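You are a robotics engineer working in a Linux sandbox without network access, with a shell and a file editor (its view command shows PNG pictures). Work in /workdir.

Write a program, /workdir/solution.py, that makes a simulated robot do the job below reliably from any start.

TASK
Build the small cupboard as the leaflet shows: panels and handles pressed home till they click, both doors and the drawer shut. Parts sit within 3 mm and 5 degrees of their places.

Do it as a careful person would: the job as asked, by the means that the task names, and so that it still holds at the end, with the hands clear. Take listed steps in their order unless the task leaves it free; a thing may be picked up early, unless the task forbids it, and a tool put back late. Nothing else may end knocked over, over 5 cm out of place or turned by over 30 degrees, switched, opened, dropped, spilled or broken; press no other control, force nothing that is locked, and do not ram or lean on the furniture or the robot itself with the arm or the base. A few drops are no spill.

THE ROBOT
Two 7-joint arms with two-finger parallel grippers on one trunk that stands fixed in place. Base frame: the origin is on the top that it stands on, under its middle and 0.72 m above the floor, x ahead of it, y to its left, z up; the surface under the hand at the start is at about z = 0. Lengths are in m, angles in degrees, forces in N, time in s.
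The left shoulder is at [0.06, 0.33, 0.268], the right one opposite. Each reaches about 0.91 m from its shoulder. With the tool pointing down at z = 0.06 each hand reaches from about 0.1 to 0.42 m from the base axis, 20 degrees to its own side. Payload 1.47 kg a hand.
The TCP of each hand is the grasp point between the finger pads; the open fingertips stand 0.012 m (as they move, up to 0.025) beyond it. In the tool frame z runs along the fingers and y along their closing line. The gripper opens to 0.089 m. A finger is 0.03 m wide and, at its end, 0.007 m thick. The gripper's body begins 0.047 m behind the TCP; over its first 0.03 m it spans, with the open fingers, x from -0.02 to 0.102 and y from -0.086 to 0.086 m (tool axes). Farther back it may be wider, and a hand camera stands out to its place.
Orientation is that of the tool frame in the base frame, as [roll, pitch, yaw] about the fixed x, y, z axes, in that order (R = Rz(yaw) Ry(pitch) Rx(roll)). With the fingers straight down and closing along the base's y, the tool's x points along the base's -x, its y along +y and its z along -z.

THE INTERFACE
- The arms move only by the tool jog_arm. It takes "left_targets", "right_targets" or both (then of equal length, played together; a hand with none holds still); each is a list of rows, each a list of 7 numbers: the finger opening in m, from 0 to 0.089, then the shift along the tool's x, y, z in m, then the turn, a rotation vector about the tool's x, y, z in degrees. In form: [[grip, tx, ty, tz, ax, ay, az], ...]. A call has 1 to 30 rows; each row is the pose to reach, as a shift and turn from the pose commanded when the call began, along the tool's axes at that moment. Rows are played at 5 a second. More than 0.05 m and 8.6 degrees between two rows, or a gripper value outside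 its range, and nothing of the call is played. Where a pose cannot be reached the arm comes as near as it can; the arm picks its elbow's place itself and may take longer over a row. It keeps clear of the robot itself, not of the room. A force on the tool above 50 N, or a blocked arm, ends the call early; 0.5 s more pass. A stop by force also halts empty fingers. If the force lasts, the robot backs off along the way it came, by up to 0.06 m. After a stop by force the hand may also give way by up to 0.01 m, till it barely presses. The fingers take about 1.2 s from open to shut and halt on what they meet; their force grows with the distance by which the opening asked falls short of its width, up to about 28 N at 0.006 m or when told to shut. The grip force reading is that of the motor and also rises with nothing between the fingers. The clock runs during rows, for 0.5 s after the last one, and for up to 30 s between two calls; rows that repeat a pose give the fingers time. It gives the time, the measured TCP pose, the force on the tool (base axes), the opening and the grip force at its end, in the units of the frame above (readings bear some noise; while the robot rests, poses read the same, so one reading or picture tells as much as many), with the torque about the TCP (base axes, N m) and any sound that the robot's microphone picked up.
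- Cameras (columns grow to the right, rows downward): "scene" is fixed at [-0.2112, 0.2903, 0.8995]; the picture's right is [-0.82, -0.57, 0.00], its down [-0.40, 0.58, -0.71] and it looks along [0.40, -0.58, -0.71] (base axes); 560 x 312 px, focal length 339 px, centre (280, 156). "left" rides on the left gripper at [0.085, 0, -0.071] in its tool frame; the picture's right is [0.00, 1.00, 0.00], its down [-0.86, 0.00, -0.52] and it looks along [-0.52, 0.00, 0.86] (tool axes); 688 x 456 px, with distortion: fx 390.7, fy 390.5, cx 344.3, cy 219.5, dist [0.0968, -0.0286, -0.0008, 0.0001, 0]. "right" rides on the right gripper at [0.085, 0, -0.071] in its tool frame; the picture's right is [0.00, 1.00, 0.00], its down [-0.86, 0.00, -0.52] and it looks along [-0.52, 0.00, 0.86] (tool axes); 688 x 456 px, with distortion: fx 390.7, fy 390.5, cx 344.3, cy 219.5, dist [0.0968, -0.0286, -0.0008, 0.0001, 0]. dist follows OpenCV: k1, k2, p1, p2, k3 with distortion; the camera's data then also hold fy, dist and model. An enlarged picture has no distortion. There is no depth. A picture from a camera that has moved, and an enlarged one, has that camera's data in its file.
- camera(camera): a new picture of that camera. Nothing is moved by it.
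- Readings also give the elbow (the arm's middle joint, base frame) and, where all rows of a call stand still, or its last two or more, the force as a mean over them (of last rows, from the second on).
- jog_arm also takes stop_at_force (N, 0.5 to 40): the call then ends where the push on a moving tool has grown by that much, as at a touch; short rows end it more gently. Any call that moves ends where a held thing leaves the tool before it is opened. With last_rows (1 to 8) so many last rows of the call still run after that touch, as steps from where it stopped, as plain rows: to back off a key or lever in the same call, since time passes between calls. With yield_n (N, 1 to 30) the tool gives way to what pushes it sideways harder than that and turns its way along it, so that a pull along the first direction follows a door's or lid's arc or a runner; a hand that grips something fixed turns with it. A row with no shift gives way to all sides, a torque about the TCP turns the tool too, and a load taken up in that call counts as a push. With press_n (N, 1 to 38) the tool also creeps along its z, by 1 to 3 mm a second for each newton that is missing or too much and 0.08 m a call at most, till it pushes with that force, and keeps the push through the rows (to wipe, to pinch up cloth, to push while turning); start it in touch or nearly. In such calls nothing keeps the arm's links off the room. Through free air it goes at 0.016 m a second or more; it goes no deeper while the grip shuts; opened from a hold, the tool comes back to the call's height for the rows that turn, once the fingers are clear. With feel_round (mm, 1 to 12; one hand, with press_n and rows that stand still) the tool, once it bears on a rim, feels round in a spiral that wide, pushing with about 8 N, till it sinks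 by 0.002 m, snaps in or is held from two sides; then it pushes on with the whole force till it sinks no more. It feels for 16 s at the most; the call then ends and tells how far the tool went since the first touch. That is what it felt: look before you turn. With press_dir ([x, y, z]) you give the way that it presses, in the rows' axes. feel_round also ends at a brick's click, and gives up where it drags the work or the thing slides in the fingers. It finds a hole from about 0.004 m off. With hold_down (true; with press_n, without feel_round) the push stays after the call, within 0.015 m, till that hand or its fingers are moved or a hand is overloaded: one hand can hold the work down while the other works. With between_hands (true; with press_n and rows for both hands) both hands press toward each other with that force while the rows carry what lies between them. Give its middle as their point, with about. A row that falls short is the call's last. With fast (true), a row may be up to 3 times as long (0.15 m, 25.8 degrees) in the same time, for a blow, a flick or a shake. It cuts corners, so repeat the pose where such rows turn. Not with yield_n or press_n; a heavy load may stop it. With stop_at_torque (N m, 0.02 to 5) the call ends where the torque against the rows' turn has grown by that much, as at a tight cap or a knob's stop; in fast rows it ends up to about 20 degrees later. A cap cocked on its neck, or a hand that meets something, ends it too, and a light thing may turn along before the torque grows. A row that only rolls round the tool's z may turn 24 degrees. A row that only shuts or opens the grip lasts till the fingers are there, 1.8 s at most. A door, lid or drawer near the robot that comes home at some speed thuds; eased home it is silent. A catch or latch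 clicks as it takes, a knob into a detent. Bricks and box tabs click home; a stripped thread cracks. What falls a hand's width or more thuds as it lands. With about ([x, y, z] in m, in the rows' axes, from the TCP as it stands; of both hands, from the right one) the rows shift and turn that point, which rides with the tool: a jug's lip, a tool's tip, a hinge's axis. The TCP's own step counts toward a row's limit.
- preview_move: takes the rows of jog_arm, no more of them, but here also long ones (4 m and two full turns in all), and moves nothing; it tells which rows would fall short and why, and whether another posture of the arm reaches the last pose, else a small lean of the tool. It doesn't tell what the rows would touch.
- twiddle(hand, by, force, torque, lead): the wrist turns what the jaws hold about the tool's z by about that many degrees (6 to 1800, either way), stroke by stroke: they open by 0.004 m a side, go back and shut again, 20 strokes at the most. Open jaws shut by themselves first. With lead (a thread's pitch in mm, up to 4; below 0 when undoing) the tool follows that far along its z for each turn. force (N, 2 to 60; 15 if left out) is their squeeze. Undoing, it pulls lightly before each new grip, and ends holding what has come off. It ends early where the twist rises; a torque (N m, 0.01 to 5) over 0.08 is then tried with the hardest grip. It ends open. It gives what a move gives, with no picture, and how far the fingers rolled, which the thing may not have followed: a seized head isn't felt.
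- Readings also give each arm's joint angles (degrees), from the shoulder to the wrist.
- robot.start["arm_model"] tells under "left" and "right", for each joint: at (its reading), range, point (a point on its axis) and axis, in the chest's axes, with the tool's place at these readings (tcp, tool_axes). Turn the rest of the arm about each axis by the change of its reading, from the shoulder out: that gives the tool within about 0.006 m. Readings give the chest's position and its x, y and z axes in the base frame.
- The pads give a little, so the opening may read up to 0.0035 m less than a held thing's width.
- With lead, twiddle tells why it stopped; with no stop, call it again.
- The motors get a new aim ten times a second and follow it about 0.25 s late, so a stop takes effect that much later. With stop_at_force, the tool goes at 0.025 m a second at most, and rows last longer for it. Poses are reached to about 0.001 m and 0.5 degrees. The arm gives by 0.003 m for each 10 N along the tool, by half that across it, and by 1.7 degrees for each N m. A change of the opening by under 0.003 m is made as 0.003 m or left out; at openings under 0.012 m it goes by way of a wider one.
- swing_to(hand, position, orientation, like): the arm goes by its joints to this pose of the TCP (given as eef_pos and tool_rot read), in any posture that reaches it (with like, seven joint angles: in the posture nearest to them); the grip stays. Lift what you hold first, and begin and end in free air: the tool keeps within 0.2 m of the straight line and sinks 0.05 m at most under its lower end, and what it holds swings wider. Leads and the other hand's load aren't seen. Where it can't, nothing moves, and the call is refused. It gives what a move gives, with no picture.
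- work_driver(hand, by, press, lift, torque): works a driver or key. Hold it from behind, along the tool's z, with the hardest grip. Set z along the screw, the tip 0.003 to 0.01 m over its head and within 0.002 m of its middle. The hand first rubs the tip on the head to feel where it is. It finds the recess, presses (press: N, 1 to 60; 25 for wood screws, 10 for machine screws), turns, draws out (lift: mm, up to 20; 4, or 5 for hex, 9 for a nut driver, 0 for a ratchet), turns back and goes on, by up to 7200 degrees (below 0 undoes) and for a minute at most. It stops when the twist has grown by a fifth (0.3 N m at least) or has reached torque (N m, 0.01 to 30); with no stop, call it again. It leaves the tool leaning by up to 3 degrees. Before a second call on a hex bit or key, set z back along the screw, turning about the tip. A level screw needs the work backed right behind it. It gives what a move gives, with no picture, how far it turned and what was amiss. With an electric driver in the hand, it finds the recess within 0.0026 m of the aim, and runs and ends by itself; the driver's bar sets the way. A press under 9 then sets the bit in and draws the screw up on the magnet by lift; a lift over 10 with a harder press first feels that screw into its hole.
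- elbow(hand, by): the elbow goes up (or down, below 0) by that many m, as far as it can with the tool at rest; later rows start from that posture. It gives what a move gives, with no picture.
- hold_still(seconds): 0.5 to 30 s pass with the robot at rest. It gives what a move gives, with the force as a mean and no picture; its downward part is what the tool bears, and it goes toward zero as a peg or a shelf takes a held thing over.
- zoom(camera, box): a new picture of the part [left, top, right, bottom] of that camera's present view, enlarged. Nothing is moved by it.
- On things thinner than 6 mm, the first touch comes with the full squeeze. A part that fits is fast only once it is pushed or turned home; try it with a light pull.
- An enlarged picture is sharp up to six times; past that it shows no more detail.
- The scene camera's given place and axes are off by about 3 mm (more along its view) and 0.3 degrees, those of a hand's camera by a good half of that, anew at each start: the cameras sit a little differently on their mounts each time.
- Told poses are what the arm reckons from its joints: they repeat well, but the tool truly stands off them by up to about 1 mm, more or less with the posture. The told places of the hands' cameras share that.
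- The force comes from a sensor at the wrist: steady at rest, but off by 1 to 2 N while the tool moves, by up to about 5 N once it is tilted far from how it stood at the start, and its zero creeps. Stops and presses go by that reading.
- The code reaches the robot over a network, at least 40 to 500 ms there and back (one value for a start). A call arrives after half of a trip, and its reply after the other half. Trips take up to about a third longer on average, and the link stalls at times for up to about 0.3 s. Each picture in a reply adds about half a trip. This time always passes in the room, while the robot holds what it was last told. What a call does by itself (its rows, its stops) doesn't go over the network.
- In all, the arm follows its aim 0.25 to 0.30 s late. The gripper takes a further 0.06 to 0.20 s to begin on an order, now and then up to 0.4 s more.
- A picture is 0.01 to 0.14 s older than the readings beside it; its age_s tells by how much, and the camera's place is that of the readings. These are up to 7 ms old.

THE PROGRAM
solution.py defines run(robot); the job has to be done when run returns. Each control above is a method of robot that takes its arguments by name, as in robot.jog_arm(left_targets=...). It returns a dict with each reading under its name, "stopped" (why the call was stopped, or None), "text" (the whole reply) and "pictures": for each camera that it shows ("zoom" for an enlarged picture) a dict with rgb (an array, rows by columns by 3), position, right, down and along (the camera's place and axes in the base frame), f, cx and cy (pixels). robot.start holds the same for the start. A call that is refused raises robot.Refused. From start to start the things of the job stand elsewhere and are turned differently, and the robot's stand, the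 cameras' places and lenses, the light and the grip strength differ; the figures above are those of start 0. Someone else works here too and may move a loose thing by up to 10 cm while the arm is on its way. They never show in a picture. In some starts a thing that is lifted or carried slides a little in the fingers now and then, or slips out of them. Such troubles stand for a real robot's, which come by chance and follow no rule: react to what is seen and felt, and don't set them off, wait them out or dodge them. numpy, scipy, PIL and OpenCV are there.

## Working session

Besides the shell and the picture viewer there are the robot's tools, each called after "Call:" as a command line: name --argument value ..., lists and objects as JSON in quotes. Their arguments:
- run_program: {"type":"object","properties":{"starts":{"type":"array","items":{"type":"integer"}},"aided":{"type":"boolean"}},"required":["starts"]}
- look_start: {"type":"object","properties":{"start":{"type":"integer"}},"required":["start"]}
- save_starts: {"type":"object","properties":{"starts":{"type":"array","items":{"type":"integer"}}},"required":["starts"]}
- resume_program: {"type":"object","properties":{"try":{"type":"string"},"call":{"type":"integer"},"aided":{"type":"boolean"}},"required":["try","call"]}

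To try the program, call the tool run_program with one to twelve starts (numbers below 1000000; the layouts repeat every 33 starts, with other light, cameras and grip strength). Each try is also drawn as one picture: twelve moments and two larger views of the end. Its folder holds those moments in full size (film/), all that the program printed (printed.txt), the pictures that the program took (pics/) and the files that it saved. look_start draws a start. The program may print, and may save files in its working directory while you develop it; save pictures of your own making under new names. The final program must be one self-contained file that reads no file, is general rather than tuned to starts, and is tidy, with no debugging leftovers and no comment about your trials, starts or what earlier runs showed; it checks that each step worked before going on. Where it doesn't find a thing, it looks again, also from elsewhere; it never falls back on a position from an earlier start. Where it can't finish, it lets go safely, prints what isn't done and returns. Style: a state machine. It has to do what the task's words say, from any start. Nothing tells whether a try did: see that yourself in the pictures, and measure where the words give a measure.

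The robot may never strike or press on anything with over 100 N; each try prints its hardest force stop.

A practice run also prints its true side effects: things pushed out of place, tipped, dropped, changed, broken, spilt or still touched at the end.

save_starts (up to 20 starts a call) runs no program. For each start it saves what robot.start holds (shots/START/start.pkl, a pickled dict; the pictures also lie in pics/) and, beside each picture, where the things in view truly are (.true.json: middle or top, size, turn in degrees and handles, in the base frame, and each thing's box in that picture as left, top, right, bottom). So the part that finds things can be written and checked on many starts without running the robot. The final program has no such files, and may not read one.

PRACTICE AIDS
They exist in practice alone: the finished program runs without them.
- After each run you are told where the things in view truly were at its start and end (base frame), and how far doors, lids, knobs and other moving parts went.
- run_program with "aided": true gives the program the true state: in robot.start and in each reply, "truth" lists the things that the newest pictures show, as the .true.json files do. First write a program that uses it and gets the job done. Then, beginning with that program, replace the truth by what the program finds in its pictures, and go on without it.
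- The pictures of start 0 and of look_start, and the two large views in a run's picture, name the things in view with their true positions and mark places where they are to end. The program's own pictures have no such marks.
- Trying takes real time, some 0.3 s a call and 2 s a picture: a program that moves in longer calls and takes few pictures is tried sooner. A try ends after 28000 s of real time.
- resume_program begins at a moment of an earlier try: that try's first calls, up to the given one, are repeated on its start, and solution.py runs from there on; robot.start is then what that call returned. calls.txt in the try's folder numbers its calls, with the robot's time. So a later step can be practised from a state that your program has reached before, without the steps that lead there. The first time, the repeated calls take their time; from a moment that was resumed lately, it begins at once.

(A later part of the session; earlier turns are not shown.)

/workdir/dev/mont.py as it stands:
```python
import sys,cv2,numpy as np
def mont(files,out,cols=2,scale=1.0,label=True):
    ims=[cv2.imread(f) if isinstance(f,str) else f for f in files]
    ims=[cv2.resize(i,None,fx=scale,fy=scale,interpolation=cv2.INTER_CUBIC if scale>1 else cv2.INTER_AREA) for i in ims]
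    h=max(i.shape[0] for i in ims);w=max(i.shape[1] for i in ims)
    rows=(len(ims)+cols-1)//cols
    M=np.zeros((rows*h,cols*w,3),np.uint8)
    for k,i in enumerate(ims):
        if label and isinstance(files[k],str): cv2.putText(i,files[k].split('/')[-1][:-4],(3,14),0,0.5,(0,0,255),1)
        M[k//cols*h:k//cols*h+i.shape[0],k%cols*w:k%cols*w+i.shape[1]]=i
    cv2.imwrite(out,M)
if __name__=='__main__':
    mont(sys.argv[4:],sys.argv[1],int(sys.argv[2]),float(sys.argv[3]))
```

View /workdir/dev/m.png

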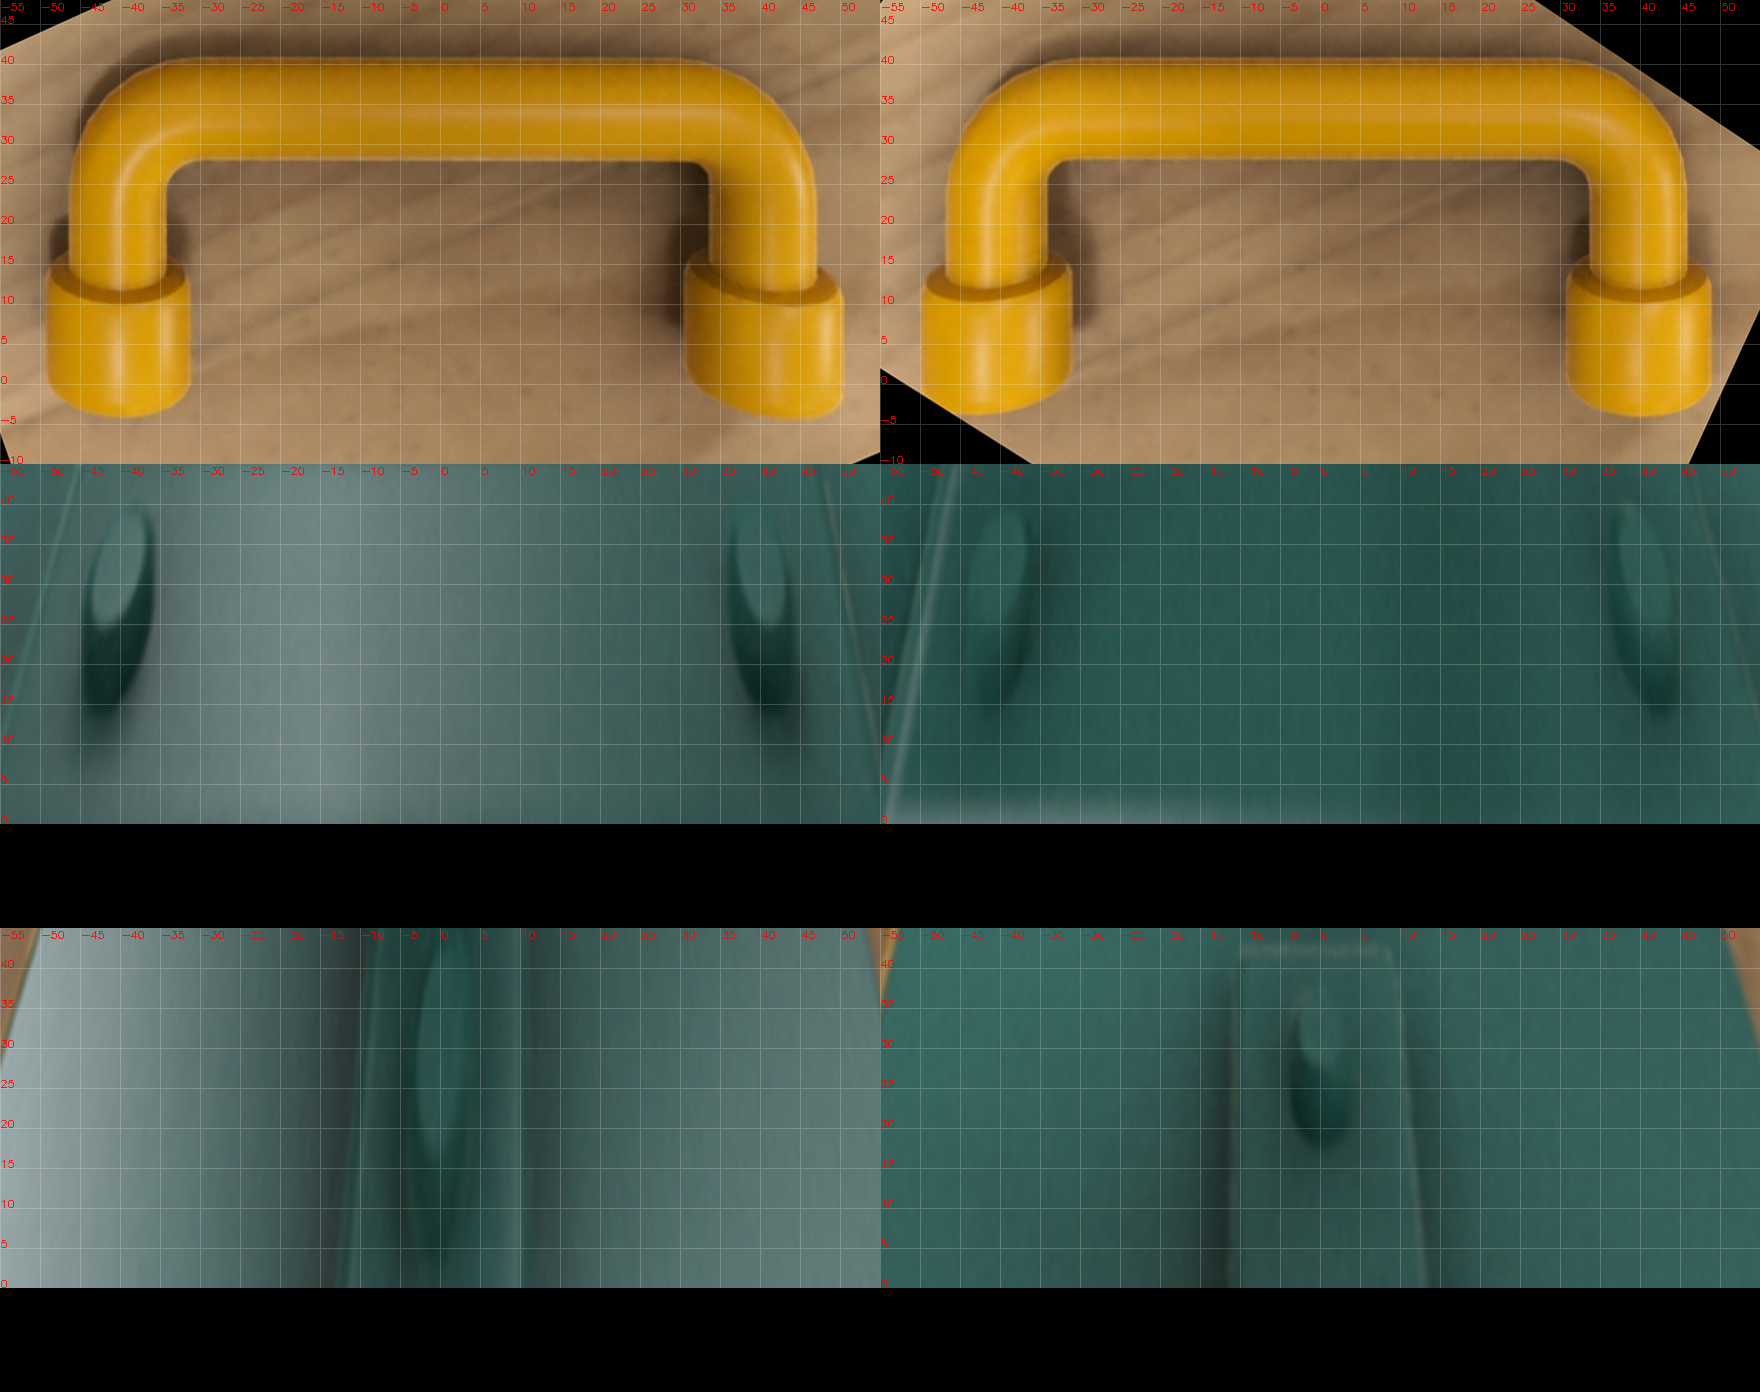

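```bash
cd /workdir && ls && wc -l src/* dev/*.py
```

```text
dev
old
pics
runs
shots
solution.py
src
start0
   94 src/01_head.py
  127 src/02_shapes.py
  166 src/03_vision.py
  191 src/05_arm.py
   43 dev/dv.py
   32 dev/kin.py
   12 dev/kin0.py
   30 dev/layouts.py
   24 dev/meas1.py
   16 dev/meas2.py
   13 dev/mont.py
   27 dev/rect.py
    6 dev/showlog.py
   13 dev/stats.py
   13 dev/t1.py
   35 dev/t2.py
    5 dev/t3.py
   10 dev/t4.py
   14 dev/t5.py
   11 dev/t6.py
    6 dev/t7.py
   32 dev/t8.py
   31 dev/x1.py
   16 dev/x10.py
   40 dev/x2.py
   25 dev/x3.py
   31 dev/x4.py
   35 dev/x5.py
   33 dev/x6.py
   62 dev/x7.py
   30 dev/x8.py
   19 dev/x8b.py
   15 dev/x9.py
   47 dev/xlib.py
   36 dev/xparts.py
 1340 total
```

```bash
cd /workdir && cat src/01_head.py src/02_shapes.py src/03_vision.py
```

```text
"""Builds the small cupboard in the order of its leaflet, with two arms and their hand cameras."""
from dataclasses import dataclass, field, replace
from itertools import product

import cv2
import numpy as np
from scipy.optimize import least_squares
from scipy.spatial.transform import Rotation

MM = 1e-3
UP = np.array([0.0, 0.0, 1.0])


class Trouble(Exception):
    """A step did not work out."""


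# ---------------------------------------------------------------- frames (4 x 4 matrices)

def frame(position=(0, 0, 0), rotation=None):
    T = np.eye(4)
    T[:3, 3] = position
    if rotation is not None:
        T[:3, :3] = rotation
    return T


def shift(x=0.0, y=0.0, z=0.0):
    return frame((x, y, z))


def turn(axis, degrees):
    """A turn about one axis; an array of angles gives an array of frames."""
    angle = np.radians(degrees)
    i, j = {"x": (1, 2), "y": (2, 0), "z": (0, 1)}[axis]
    T = np.zeros(np.shape(angle) + (4, 4)) + np.eye(4)
    T[..., i, i] = T[..., j, j] = np.cos(angle)
    T[..., j, i] = np.sin(angle)
    T[..., i, j] = -T[..., j, i]
    return T


def flat(x, y, yaw, z=0.0):
    return shift(x, y, z) @ turn("z", yaw)


def twist(v):
    """The frame of a shift and a rotation vector."""
    return frame(v[:3], cv2.Rodrigues(np.array(v[3:6], float))[0])


def inverse(T):
    return frame(-T[:3, :3].T @ T[:3, 3], T[:3, :3].T)


def apply(T, points):
    return np.asarray(points, float) @ T[:3, :3].T + T[:3, 3]


def rotation_vector(T):
    return Rotation.from_matrix(T[:3, :3]).as_rotvec()


def yaw_of(T):
    return np.degrees(np.arctan2(T[1, 0], T[0, 0]))


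def tilt_of(T):
    return np.degrees(np.arccos(np.clip(T[2, 2], -1, 1)))


def gap(A, B):
    """Distance (m) and angle (degrees) between two frames."""
    cosine = (np.trace(A[:3, :3].T @ B[:3, :3]) - 1) / 2
    return np.linalg.norm(A[:3, 3] - B[:3, 3]), np.degrees(np.arccos(np.clip(cosine, -1, 1)))


def line(A, B, step=0.03):
    """Evenly spaced frames that lead from A to B, without A."""
    distance, angle = gap(A, B)
    count = int(max(1, np.ceil(distance / step), np.ceil(angle / 6)))
    spin = rotation_vector(inverse(A) @ B)
    return [frame(A[:3, 3] + share * (B[:3, 3] - A[:3, 3]), A[:3, :3] @ cv2.Rodrigues(share * spin)[0])
            for share in np.arange(1, count + 1) / count]


def wrap(degrees):
    return (degrees + 180) % 360 - 180


def unit(v):
    return v / np.maximum(np.linalg.norm(v, axis=-1, keepdims=True), 1e-12)


# ---------------------------------------------------------------- shapes (given in mm)

@dataclass
class Piece:
    """A box or flat rectangular hole between two corners, or a round rod between two ends."""
    form: str
    colour: str
    ends: np.ndarray
    radius: float

    def moved(self, T):
        """The piece in another frame, whose axes have to be parallel to its own."""
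        ends = apply(T, self.ends)
        return replace(self, ends=ends if self.form == "rod" else np.sort(ends, 0))

    def corners(self):
        """Points whose hull is about the piece."""
        if self.form != "rod":
            return corners_of(self.ends)
        _, u, v = np.linalg.svd([self.ends[1] - self.ends[0]])[2]
        ring = np.arange(8)[:, None] * np.pi / 4
        return (self.ends[:, None] + self.radius * (np.cos(ring) * u + np.sin(ring) * v)).reshape(-1, 3)

    def solid(self):
        """Middle, three axes, three half sizes and a rounding, as one row."""
        a, b = self.ends
        if self.form == "box":
            return np.r_[(a + b) / 2, np.eye(3).ravel(), (b - a) / 2, 0]
        axes = np.linalg.svd([b - a])[2]
        return np.r_[(a + b) / 2, axes.ravel(), max(np.linalg.norm(b - a) / 2 - self.radius, 0), 0, 0, self.radius]

    def edges(self, pitch):
        """Points along the edges, each with its tangent and the normals of the faces that meet there."""
        def along(a, b, pitch=pitch):
            return np.linspace(a, b, max(2, round(np.linalg.norm(b - a) / pitch)) + 2)[1:-1]

        if self.form == "rod":
            for p, side in product(along(*self.ends), (-1, 1)):
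                yield p, unit(self.ends[1] - self.ends[0]) * side, UP, UP
        elif self.form == "hole":
            ring = corners_of(self.ends)[[6, 2, 0, 4]]
            for a, b in zip(ring, np.roll(ring, -1, 0)):
                for p in along(a, b, 2.5 * MM):
                    yield p, unit(a - b), UP, UP
        else:
            inner, axes = self.ends + [[self.radius], [-self.radius]], np.eye(3)
            for k, i, j in product(range(3), (0, 1), (0, 1)):
                u, v = (k + 1) % 3, (k + 2) % 3
                a, b = inner.copy()
                a[u] = b[u] = inner[i, u]
                a[v] = b[v] = inner[j, v]
                for p in along(a, b):
                    yield p, axes[k], axes[u] * (2 * i - 1), axes[v] * (2 * j - 1)


def box(x, y, z, colour="teal", bevel=0.8):
    """A box by its three ranges; a single number stands for a range around zero."""
    ranges = [sorted(r) if np.ndim(r) else (-r, r) for r in (x, y, z)]
    return Piece("box", colour, np.array(ranges, float).T * MM, bevel * MM)


def rod(a, b, radius, colour="teal"):
    return Piece("rod", colour, np.array([a, b], float) * MM, radius * MM)


def hole(x, y, z, half_x, half_y):
    return Piece("hole", "teal", np.array([[x - half_x, y - half_y, z], [x + half_x, y + half_y, z]]) * MM, 0.0)


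def corners_of(bounds):
    return np.array([[bounds[i, 0], bounds[j, 1], bounds[k, 2]] for i, j, k in product((0, 1), repeat=3)])


def solids_of(*pieces):
    return np.array([p.solid() for p in pieces if p.form != "hole"])


class Shape:
    """A rigid set of pieces, with points along their edges for fitting it to pictures."""

    def __init__(self, *pieces, pitch=4.0):
        self.pieces = pieces
        self.solids = solids_of(*pieces)
        self.boxes = np.array([p.ends for p in pieces if p.form == "box"]).reshape(-1, 2, 3)
        rows = [(*edge, p.radius, p.form, p.colour) for p in pieces for edge in p.edges(pitch * MM)]
        (self.point, self.tangent, self.face_a, self.face_b,
         self.radius, self.form, self.colour) = map(np.array, zip(*rows))
        extent = np.vstack([p.corners() for p in pieces])
        self.bounds = np.array([extent.min(0), extent.max(0)])
        self.corners = corners_of(self.bounds)
        self.middle = self.bounds.mean(0)


# ---------------------------------------------------------------- distances between solids

def moved(solids, T):
    """The solids carried by a frame, or by each frame of an array."""
    T = np.reshape(T, (-1, 1, 4, 4))
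    R = np.swapaxes(T[..., :3, :3], -1, -2)
    result = np.zeros((len(T), 1, 1)) + solids
    result[..., :3] = (solids[:, None, :3] @ R)[..., 0, :] + T[..., :3, 3]
    result[..., 3:12] = (solids[:, 3:12].reshape(-1, 3, 3) @ R).reshape(len(T), -1, 9)
    return result.reshape(-1, 16)


def clearance(a, b, enough=0.04):
    """The smallest gap between two sets of solids, below zero where they overlap."""
    reach_a, reach_b = (np.linalg.norm(s[:, 12:15], axis=1) + s[:, 15] for s in (a, b))
    i, j = np.nonzero(np.linalg.norm(a[:, None, :3] - b[:, :3], axis=2) < reach_a[:, None] + reach_b + enough)
    if not len(i):
        return enough
    a, b = a[i], b[j]
    A, B = a[:, 3:12].reshape(-1, 3, 3), b[:, 3:12].reshape(-1, 3, 3)

    def nearest(s, axes, p):
        local = np.einsum("kij,kj->ki", axes, p - s[:, :3])
        return s[:, :3] + np.einsum("kij,ki->kj", axes, np.clip(local, -s[:, 12:15], s[:, 12:15]))

    on_b = nearest(b, B, nearest(a, A, nearest(b, B, a[:, :3])))
    crossed = np.cross(A[:, :, None], B[:, None]).reshape(-1, 9, 3)
    ways = unit(np.concatenate([A, B, crossed, (on_b - nearest(a, A, on_b))[:, None]], 1) + 1e-9)
    gaps = np.abs(ways @ (b - a)[:, :3, None])
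    for s, axes in ((a, A), (b, B)):
        gaps -= np.abs(ways @ np.swapaxes(axes, 1, 2)) @ s[:, 12:15, None] + s[:, 15, None, None]
    return min(enough, gaps.max(1).min())


# ---------------------------------------------------------------- pictures and edge fitting

class View:
    """An enlarged picture with its camera. `mount` is the camera's error on its mount, shared by
    all pictures of that camera and changed in place by calibration."""

    def __init__(self, picture, mount):
        self.rgb = np.asarray(picture["rgb"])
        self.told = frame(picture["position"], np.array([picture[k] for k in ("right", "down", "along")]).T)
        self.focal = picture["f"]
        self.centre = np.array([picture["cx"], picture["cy"]]) - 0.5
        self.size = np.array(self.rgb.shape[1::-1])
        self.mount = mount
        r, g, b = cv2.split(cv2.GaussianBlur(self.rgb.astype(np.float32), (0, 0), 0.8))
        self.light = (r + g + b) / 3
        self.green = (g - r) / (g + r + 8)
        self.blue = (b - g) / (b + g + 8)
        self.features = cv2.merge([0.3 * np.log(self.light + 8), self.green, self.blue])

    @property
    def pose(self):
        return self.told @ twist(self.mount)

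    def project(self, points, pose=None):
        local = apply(inverse(self.pose if pose is None else pose), points)
        return self.centre + self.focal * local[..., :2] / np.maximum(local[..., 2:], 1e-3)

    def on_plane(self, pixels, height):
        """Where the rays through these pixels meet a level plane."""
        pose = self.pose
        rays = np.insert((np.asarray(pixels, float) - self.centre) / self.focal, 2, 1, axis=-1) @ pose[:3, :3].T
        return pose[:3, 3] + rays * (height - pose[2, 3]) / np.minimum(rays[..., 2:], -1e-3)

    def contains(self, pixels, margin=0):
        return np.all((pixels >= margin) & (pixels <= self.size - 1 - margin), axis=-1)

    def sample(self, image, pixels):
        x, y = np.moveaxis(np.asarray(pixels, np.float32), -1, 0)
        return cv2.remap(image, x, y, cv2.INTER_LINEAR, borderMode=cv2.BORDER_REPLICATE)


def hidden(points, eye, solids, shrink=0.7 * MM):
    """Which points lie in or behind the boxes of these (shape, pose) pairs."""
    result = np.zeros(len(points), bool)
    for shape, pose in solids:
        start = apply(inverse(pose), points)[:, None]
        way = apply(inverse(pose), eye).reshape(-1, 1, 3) - start
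        way = np.where(np.abs(way) < 1e-9, 1e-9, way)
        a, b = (shape.boxes[:, 0] + shrink - start) / way, (shape.boxes[:, 1] - shrink - start) / way
        near, far = np.minimum(a, b).max(2), np.maximum(a, b).min(2)
        result |= np.any((near < far) & (far > 0) & (near < 1), axis=1)
    return result


def outline(shape, pose, eye, others=()):
    """The edge points that show from `eye`: their indices, places and outward directions."""
    local_eye = apply(inverse(pose), eye)
    sight = unit(local_eye - shape.point)
    outward = unit(np.cross(shape.tangent, sight))
    facing_a, facing_b = np.sum(shape.face_a * sight, 1), np.sum(shape.face_b * sight, 1)
    is_box = shape.form == "box"
    outward[is_box & (np.sum(outward * (shape.face_a + shape.face_b), 1) < 0)] *= -1
    shows = np.where(is_box, facing_a * facing_b < 0, (shape.form == "rod") | (facing_a > 0.2))
    shows &= np.abs(np.sum(shape.tangent * sight, 1)) < 0.97
    place = shape.point + outward * shape.radius[:, None]
    beside = place + outward * 1.2 * MM
    own = [(shape, np.eye(4))]
    shows &= ~hidden(place, local_eye, own)
    shows &= (shape.form == "hole") | ~hidden(beside + sight, beside - sight, own, shrink=0)
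    shows &= ~hidden(apply(pose, beside), eye, others)
    index = np.flatnonzero(shows)
    return index, place[index], outward[index]


def find_edges(view, shape, pose, reach, others):
    """Searches across the expected outline, `reach` to either side, for the true one.

    Gives the outline's points, the pixels found for them, the outline's normals in the picture
    (scaled to metres) and the number of points that were looked for.
    """
    eye = view.pose[:3, 3]
    index, place, outward = outline(shape, pose, eye, others)
    world = apply(pose, place)
    keep = view.contains(view.project(world), 4) & ((world - eye) @ view.pose[:3, 2] > 0.03)
    index, place, outward, world = index[keep], place[keep], outward[keep], world[keep]
    if len(index) < 3:
        return place[:0], np.zeros((0, 2)), np.zeros((0, 2)), 0
    pixels = view.project(world)
    along = unit(view.project(apply(pose, place + shape.tangent[index] * 0.1 * MM)) - pixels)
    across = view.project(apply(pose, place + outward * 0.1 * MM)) - pixels
    across = unit(across - along * np.sum(across * along, 1, keepdims=True))
    scale = ((world - eye) @ view.pose[:3, 2]) / view.focal
    half = int(np.ceil(reach / np.median(scale))) + 5
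    steps = np.arange(-half, half + 1.0)
    line = pixels[:, None] + across[:, None] * steps[:, None]
    profile = np.mean([view.sample(view.features, line + along[:, None] * t) for t in (-3, -1.5, 0, 1.5, 3)], 0)
    strength = np.linalg.norm(profile[:, 2:] - profile[:, :-2], axis=2)
    ours = np.zeros(profile.shape[:2], bool)
    for colour in set(shape.colour[index]):
        ours |= (shape.colour[index] == colour)[:, None] & is_colour(colour, profile, loosely=True)
    ours = np.roll(ours, 3, 1)[:, 1:-1]
    score = strength * np.where(ours, 1, 0.15) * np.exp(-0.5 * (steps[1:-1] * scale[:, None] / reach) ** 2)
    score[:, 1:-1] *= (strength[:, 1:-1] >= strength[:, 2:]) & (strength[:, 1:-1] >= strength[:, :-2])
    best = 3 + np.argmax(score[:, 3:-3], 1)
    rows = np.arange(len(best))
    before, peak, after = (strength[rows, best + k] for k in (-1, 0, 1))
    offset = steps[best + 1] + 0.5 * (before - after) / np.minimum(before - 2 * peak + after, -1e-6)
    good = score[rows, best] > 0.02
    found = pixels + across * offset[:, None]
    return place[good], found[good], (across * scale[:, None])[good], len(index)


ON_TABLE = (1, 1, 0, 0, 0, 1)
FREE = (1, 1, 1, 1, 1, 1)


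def fit(shape, pose, views, others=(), freedom=ON_TABLE, reaches=(4, 2, 1, 0.6), calibrate=False):
    """Moves a shape until its outline lies on the edges in the pictures.

    `freedom` tells how far it may plausibly shift along and turn about the base axes, 1 standing
    for 20 mm or 10 degrees; a frame as its seventh entry gives other axes. With `calibrate` the
    camera's mount is fitted as well. Gives the pose and the share of the outline that was found.
    """
    axes = frame(apply(pose, shape.middle), freedom[6][:3, :3] if len(freedom) > 6 else None)
    spread = np.array(freedom[:6]) * np.repeat([20 * MM, np.radians(10)], 3)
    loose = np.flatnonzero(spread)
    mount = views[0].mount
    mount_spread = np.repeat([1.5 * MM, np.radians(0.2)], 3)
    x = np.r_[np.zeros(len(loose)), mount / mount_spread if calibrate else []]

    def placed(x):
        v = np.zeros(6)
        v[loose] = x[:len(loose)] * spread[loose]
        return axes @ twist(v) @ inverse(axes) @ pose

    def misses(x):
        T = placed(x)
        cameras = [v.told @ twist(x[-6:] * mount_spread) if calibrate else v.pose for v in views]
        return np.concatenate([np.sum((v.project(apply(T, place), camera) - found) * normal, 1)
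                               for v, camera, (place, found, normal, _) in zip(views, cameras, edges)])

    def costs(x):
        m = misses(x) / tolerance
        return np.r_[np.sign(m) * np.sqrt(np.log1p(m * m)), 3 * x * min(1, 0.3 * MM / tolerance)]

    for reach in reaches:
        edges = [find_edges(v, shape, placed(x), reach * MM, others) for v in views]
        if sum(len(e[0]) for e in edges) < 8:
            return pose, 0.0
        tolerance = max(0.4 * reach, 0.25) * MM
        x = least_squares(costs, x, method="lm", max_nfev=25 * len(x), xtol=1e-5, ftol=1e-5).x
        if calibrate:
            mount[:] = x[-6:] * mount_spread
    return placed(x), np.sum(np.abs(misses(x)) < 0.6 * MM) / sum(e[3] for e in edges)


def is_colour(colour, features, loosely=False):
    """Sorts pixels by how green they are against red and how blue against green."""
    light, green, blue = np.moveaxis(features, -1, 0)
    if colour == "yellow":
        return (blue < (-0.33 if loosely else -0.45)) & (green < 0)
    if colour == "pink":
        return (green < -0.12) & (blue > 0.03)
    return green > (0.0 if loosely else 0.05)
```

```bash
cd /workdir && cat src/05_arm.py dev/dv.py dev/x10.py
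```

```text
# ---------------------------------------------------------------- the arms

LINKS = np.array([[0, 0, 0], [0, 0, 0], [0, 0, 293], [52.5, 0, 0], [-77.5, 0, 342.5], [0, 0, 0], [-76, 0, 97]]) * MM
FLANGE = shift(z=149.8 * MM) @ turn("z", 180)
DOWN = turn("y", 180)
CAMERA = shift(0.085, 0, -0.071) @ turn("y", -31.15) @ turn("z", 90)
WIDE = 0.089
LINK_SOLIDS = [
    solids_of(rod((0, 0, -330), (0, 0, 58), 58), rod((0, -105, 0), (0, 105, 0), 60)),
    solids_of(rod((0, 0, 0), (0, 0, 280), 58)),
    solids_of(rod((52.5, -98, 0), (52.5, 98, 0), 58)),
    solids_of(rod((-70, 0, -10), (-77.5, 0, 350), 50)),
    solids_of(rod((0, -80, 0), (0, 80, 0), 45)),
    solids_of(rod((42, 0, -5), (-118, 0, 15), 42), rod((-76, 0, -42), (-76, 0, 112), 42)),
]
PALM = solids_of(box(23, 52, (-85, -45)), box(37, 53, (-180, -85)), box((-57, -33), 20, (-118, -82)),
                 box((78, 114), 14, (-100, -62)), box((37, 80), 6, (-128, -92)))
JOINT_GIVE = np.array([3.0, 1.1, 1.3, 0.95, 1.3, 2.3, 2.0]) * 1e-3
TOOL_GIVE = np.array([0.12, 0.12, 0.25]) * MM


def fingertips(opening):
    """How far the fingertips stand beyond the TCP."""
    return np.interp(opening, [0, 0.02, 0.035, 0.06, WIDE], [24.3, 25.3, 24.6, 20.9, 12.0]) * MM


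def finger_solids(opening):
    half, tip = opening / 2 / MM, fingertips(opening) / MM
    return solids_of(*[piece for s in (-1, 1) for piece in (
        box(15.5, (s * half, s * (half + 7)), (tip - 10, tip)),
        box(16, (s * half, s * (half + 14)), (tip - 42, tip - 10)),
        box(13, (s * (half + 3), s * (half + 26)), (tip - 70, tip - 42)),
        box(6, (s * (half + 20), s * min(half + 52, 87)), (tip - 95, tip - 54)))])


def hand_solids(opening):
    return np.vstack([finger_solids(opening), PALM])


class Arm:
    """One arm: its geometry, its latest readings and its plain moves."""

    def __init__(self, robot, side):
        self.robot, self.side = robot, side
        model = robot.start["arm_model"][side]
        self.limits = np.array(model["range"]).T + [[7], [-7]]
        self.shoulder = np.add(robot.start["chest position"], model["point"][0])
        self.signs = np.where(np.arange(7) % 2, 1, np.sign(model["axis"][0][2]))
        self.mount = np.zeros(6)
        self.calibrated = False
        self.load = None
        self.heard = []
        self._read(robot.start)
        self.aim = self.pose
        self.opening = min(self.width, WIDE)

    # ---- geometry

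    def frames(self, joints):
        """The frames of the seven links and of the tool."""
        angles = np.moveaxis(np.asarray(joints) * self.signs, -1, 0)
        result = [frame(self.shoulder)]
        for k, (link, angle) in enumerate(zip(LINKS, angles)):
            result.append(result[-1] @ frame(link) @ turn("zy"[k % 2], angle))
        return result[1:] + [result[-1] @ FLANGE]

    def _posture(self, pose, roll, swivel):
        """Joint angles for given angles of the last and the third joint, and how far the forearm
        then is from standing square to the wrist's axis."""
        wrist = pose @ inverse(FLANGE) @ turn("z", -roll) @ frame(-LINKS[6])
        x, y, z = np.moveaxis(wrist[..., :3, 3] - self.shoulder, -1, 0)
        upper, fore = complex(*(LINKS[2] + LINKS[3])[::-2]), complex(*LINKS[4][::-2])
        with np.errstate(invalid="ignore"):
            bend = np.arccos((x * x + y * y + z * z - abs(upper) ** 2 - abs(fore) ** 2) / (2 * abs(upper * fore)))
            elbow = np.where(bend > 0.25, bend, np.nan) + np.angle(upper / fore)
            span = upper + fore * np.exp(1j * elbow)
            aside, ahead = span.imag * np.sin(np.radians(swivel)), span.imag * np.cos(np.radians(swivel))
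            out = np.sqrt(x * x + y * y - aside * aside)
        angles = [np.degrees(np.arctan2(y, x) - np.arctan2(aside, out)),
                  wrap(np.degrees(np.arctan2(out, z) - np.arctan2(ahead, span.real))), swivel, np.degrees(elbow)]
        forearm = turn("z", angles[0]) @ turn("y", angles[1]) @ turn("z", swivel) @ turn("y", angles[3])
        rest = np.swapaxes(forearm[..., :3, :3], -1, -2) @ wrist[..., :3, :3]
        angles += [np.degrees(np.arctan2(-rest[..., 0, 1], rest[..., 1, 1])),
                   np.degrees(np.arctan2(-rest[..., 2, 0], rest[..., 2, 2])), roll]
        return np.stack(np.broadcast_arrays(*angles), -1) * self.signs, rest[..., 2, 1]

    def postures(self, pose, near=None):
        """Joint angles that reach a pose: the most relaxed first, or the nearest to given ones."""
        rolls, swivels = np.arange(-170.0, 171, 5), np.array([0.0, -30, 30, -60, 60])
        miss = self._posture(pose, rolls[:, None], swivels)[1]
        i, j = np.nonzero(miss[:-1] * miss[1:] <= 0)
        share = miss[i, j] / (miss[i, j] - miss[i + 1, j] + 1e-12)
        joints, miss = self._posture(pose, rolls[i] + 5 * share, swivels[j])
        joints = joints[np.all((joints > self.limits[0]) & (joints < self.limits[1]), 1) & (np.abs(miss) < 0.02)]
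        return joints[np.argsort(strain(joints) if near is None else np.abs(joints - near).sum(1))]

    def solids(self, joints):
        """The solids of the links beyond the shoulder, and of the hand with its load."""
        frames = self.frames(joints)
        return (np.vstack([moved(LINK_SOLIDS[k], frames[k]) for k in range(1, 6)]),
                moved(self.hand(), frames[7]))

    def hand(self):
        if self.load is None:
            return hand_solids(self.opening)
        return np.vstack([hand_solids(self.width), moved(self.load.thing.shape.solids, self.load.seat)])

    def give(self, force):
        """How far the TCP yields to a force on it."""
        frames = self.frames(self.joints)
        axes = np.array([T[:3, 2 - k % 2] for k, T in enumerate(frames[:7])])
        levers = np.cross(axes, frames[7][:3, 3] - np.array([T[:3, 3] for T in frames[:7]]))
        tool = self.pose[:3, :3]
        return levers.T @ (JOINT_GIVE * (levers @ force)) + tool @ (TOOL_GIVE * (tool.T @ force))

    # ---- moves

    def _read(self, reply):
        def get(name):
            return np.array(reply[f"{self.side}_{name}"], float)

        self.pose = frame(get("eef_pos"), Rotation.from_euler("xyz", get("tool_rot"), degrees=True).as_matrix())
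        self.joints, self.width = get("joint angles"), float(get("width"))
        self.force = get("mean force" if f"{self.side}_mean force" in reply else "ft_force")
        self.stopped = reply.get("stopped")
        if reply.get("heard"):
            self.heard.append(reply["heard"])

    def _call(self, control, **arguments):
        try:
            self._read(getattr(self.robot, control)(**arguments))
        except self.robot.Refused as refusal:
            raise Trouble(f"the {self.side} arm cannot move as asked ({refusal})") from None
        if self.stopped:
            self.aim = self.pose

    def swing(self, pose, joints):
        angles = Rotation.from_matrix(pose[:3, :3]).as_euler("xyz", degrees=True)
        self._call("swing_to", hand=self.side, position=pose[:3, 3].tolist(), orientation=angles.tolist(),
                   like=joints.tolist())
        if not self.stopped:
            self.aim = pose

    def jog(self, poses, **options):
        """Plays the poses as rows, and tells whether all of them were played."""
        for start in range(0, len(poses), 30):
            part = poses[start:start + 30]
            steps = [inverse(self.aim) @ pose for pose in part]
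            rows = [[self.opening, *T[:3, 3].tolist(), *np.degrees(rotation_vector(T)).tolist()] for T in steps]
            self._call("jog_arm", **{f"{self.side}_targets": rows}, **options)
            if self.stopped:
                return False
            self.aim = part[-1]
        return True

    def slide(self, goal, step=0.03):
        return self.jog(line(self.aim, goal, step) + [goal])

    def feel(self, goal, force=3.0, step=2 * MM):
        """Moves slowly towards the goal, and tells whether the hand met something on its way."""
        return not self.jog(line(self.aim, goal, step) + [goal], stop_at_force=force)

    def settle(self, goal, step=0.03):
        """Moves to the goal and makes up for most of what the arm falls short of it."""
        if self.slide(goal, step) and gap(self.pose, goal)[0] > 0.5 * MM:
            self.slide(frame(0.6 * (goal - self.pose)[:3, 3]) @ self.aim)

    def grip(self, opening):
        if abs(opening - self.opening) > 0.5 * MM:
            self.opening = float(opening)
            self.jog([self.aim] * 2)

    def view(self, points=None, margin=14):
        """An undistorted picture of the part of the camera's view that holds these points."""
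        area = np.array([[0.0, 0.0], [688.0, 456.0]])
        if points is not None:
            local = apply(inverse(self.pose @ CAMERA), points)
            slopes = np.clip(local[:, :2] / np.maximum(local[:, 2:], 0.01), -1.2, 1.2)
            square = np.sum(slopes * slopes, 1, keepdims=True)
            pixels = [344, 220] + 391 * slopes * (1 + 0.097 * square - 0.029 * square * square)
            area = np.clip([pixels.min(0) - margin, pixels.max(0) + margin], area[0] + [[0], [60]],
                           area[1] - [[60], [0]])
        return View(self.robot.zoom(camera=self.side, box=area.ravel().tolist())["pictures"]["zoom"], self.mount)


def strain(joints):
    """How far postures are from a relaxed one."""
    return (np.abs(joints[..., 2]) + 0.5 * np.abs(joints[..., 4]) + 0.1 * np.abs(joints[..., 6])
            + np.maximum(0, 55 - joints[..., 3]) + np.maximum(0, joints[..., 3] - 160)) / 100


import sys,pickle,glob,json,time; sys.path.insert(0,'/workdir/dev')
for f in sorted(glob.glob('/workdir/src/[0-9]*.py')): exec(open(f).read())
from mont import mont
np.set_printoptions(precision=2,suppress=True,linewidth=170)
class FakeRobot:
    class Refused(Exception): pass
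    def __init__(s,start): s.start=pickle.load(open(f'/workdir/shots/{start}/start.pkl','rb'))
def draw(view,shape,pose,others=(),im=None,colour=(0,0,255)):
    im=view.rgb[:,:,::-1].copy() if im is None else im
    i,pl,o=outline(shape,pose,view.pose[:3,3],others)
    for p in view.project(apply(pose,pl)):
        if np.all(np.abs(p)<5000): cv2.circle(im,tuple(int(x) for x in p*16),20,colour,-1,cv2.LINE_AA,4)
    return im
def sheet(ims,cols,scale=1.0,out='/workdir/dev/m.png',labels=None):
    h=max(i.shape[0] for i in ims);w=max(i.shape[1] for i in ims)
    ims=[cv2.resize(cv2.copyMakeBorder(i,0,h-i.shape[0],0,w-i.shape[1],0),None,fx=scale,fy=scale,interpolation=cv2.INTER_AREA) for i in ims]
    for i,l in zip(ims,labels or []): cv2.putText(i,str(l),(3,14),0,0.45,(0,0,255),1)
    ims+=[ims[0]*0]*(-len(ims)%cols)
    cv2.imwrite(out,np.vstack([np.hstack(ims[k:k+cols]) for k in range(0,len(ims),cols)]))
def tpose(t,z=0): return flat(t['centre'][0],t['centre'][1],t['yaw'],z)
def show(T): return '%.2f %.2f %.2f yaw %.2f tilt %.2f'%(*(T[:3,3]*1000),yaw_of(T),tilt_of(T))
def shapefit(build,par,pose,views,iters=(2,1,0.7,0.5),others=(),prior=0.03):
    keys=list(par);x=np.r_[np.zeros(3),[par[k] for k in keys]];x0=x.copy()
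    P=lambda x: flat(pose[0,3]+x[0]*MM,pose[1,3]+x[1]*MM,x[2])@shift(-pose[0,3],-pose[1,3])@pose
    for reach in iters:
        sh=build(**dict(zip(keys,x[3:])));T=P(x)
        D=[]
        for k in range(len(keys)):
            for eps in (1e-3,-1e-3):
                y=x[3:].copy();y[k]+=eps;s2=build(**dict(zip(keys,y)))
                if len(s2.point)==len(sh.point): break
            D.append(((s2.point-sh.point)/eps,(s2.radius-sh.radius)/eps))
        E=[]
        for v in views:
            idx,pl,out=outline(sh,T,v.pose[:3,3],others)
            e=find_edges(v,sh,T,reach*MM,others)
            j=np.array([np.argmin(np.linalg.norm(pl-p,axis=1)) for p in e[0]],int)
            E.append((e,np.array([d[0][idx[j]]+d[1][idx[j]][:,None]*out[j] for d in D])))
        xb=x.copy()
        def mis(x): return np.concatenate([np.sum((v.project(apply(P(x),e[0]+np.tensordot(x[3:]-xb[3:],d,1)))-e[1])*e[2],1) for v,(e,d) in zip(views,E)])/MM
        x=least_squares(lambda x:np.r_[mis(x),prior*(x-x0)],x,loss='cauchy',f_scale=0.3*reach).x
    m=mis(x);print({k:round(float(a),2) for k,a in zip(keys,x[3:])},'| pose',show(P(x)),'| mad %.2f in %.2f'%(np.median(np.abs(m)),np.mean(np.abs(m)<0.5)))
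    return build(**dict(zip(keys,x[3:]))),P(x)
import pickle
def looking(target, distance, azimuth, tilt):
    return frame(target) @ turn("z", azimuth) @ turn("y", tilt) @ shift(z=distance) @ turn("x", 180) @ turn("z", 90) @ inverse(CAMERA)
def run(robot):
    L,R=Arm(robot,'left'),Arm(robot,'right'); log=[]
    def go(a,az,snap=True):
        T=looking(a.shoulder*[1,1,0]+0.40*np.array([np.cos(np.radians(az)),np.sin(np.radians(az)),0]),0.6,az,-3)
        a.swing(T,a.postures(T)[0])
        if snap:
            r=robot.zoom(camera=a.side,box=[0,0,688,456]); p=dict(r['pictures']['zoom']); p['rgb']=cv2.imencode('.png',np.asarray(p['rgb']))[1]
            log.append((a.side,az,p,r.get('truth')))
    L.grip(0); R.grip(0)
    first=[(R,-55),(L,15)] if R.pose[1,3]<-0.33 or L.pose[1,3]<0 else [(L,15),(R,-55)]
    for a,az in first: go(a,az)
    go(L,-40); go(L,60,False); go(R,-5); go(R,45)
    pickle.dump(log,open('survey.pkl','wb'))
```

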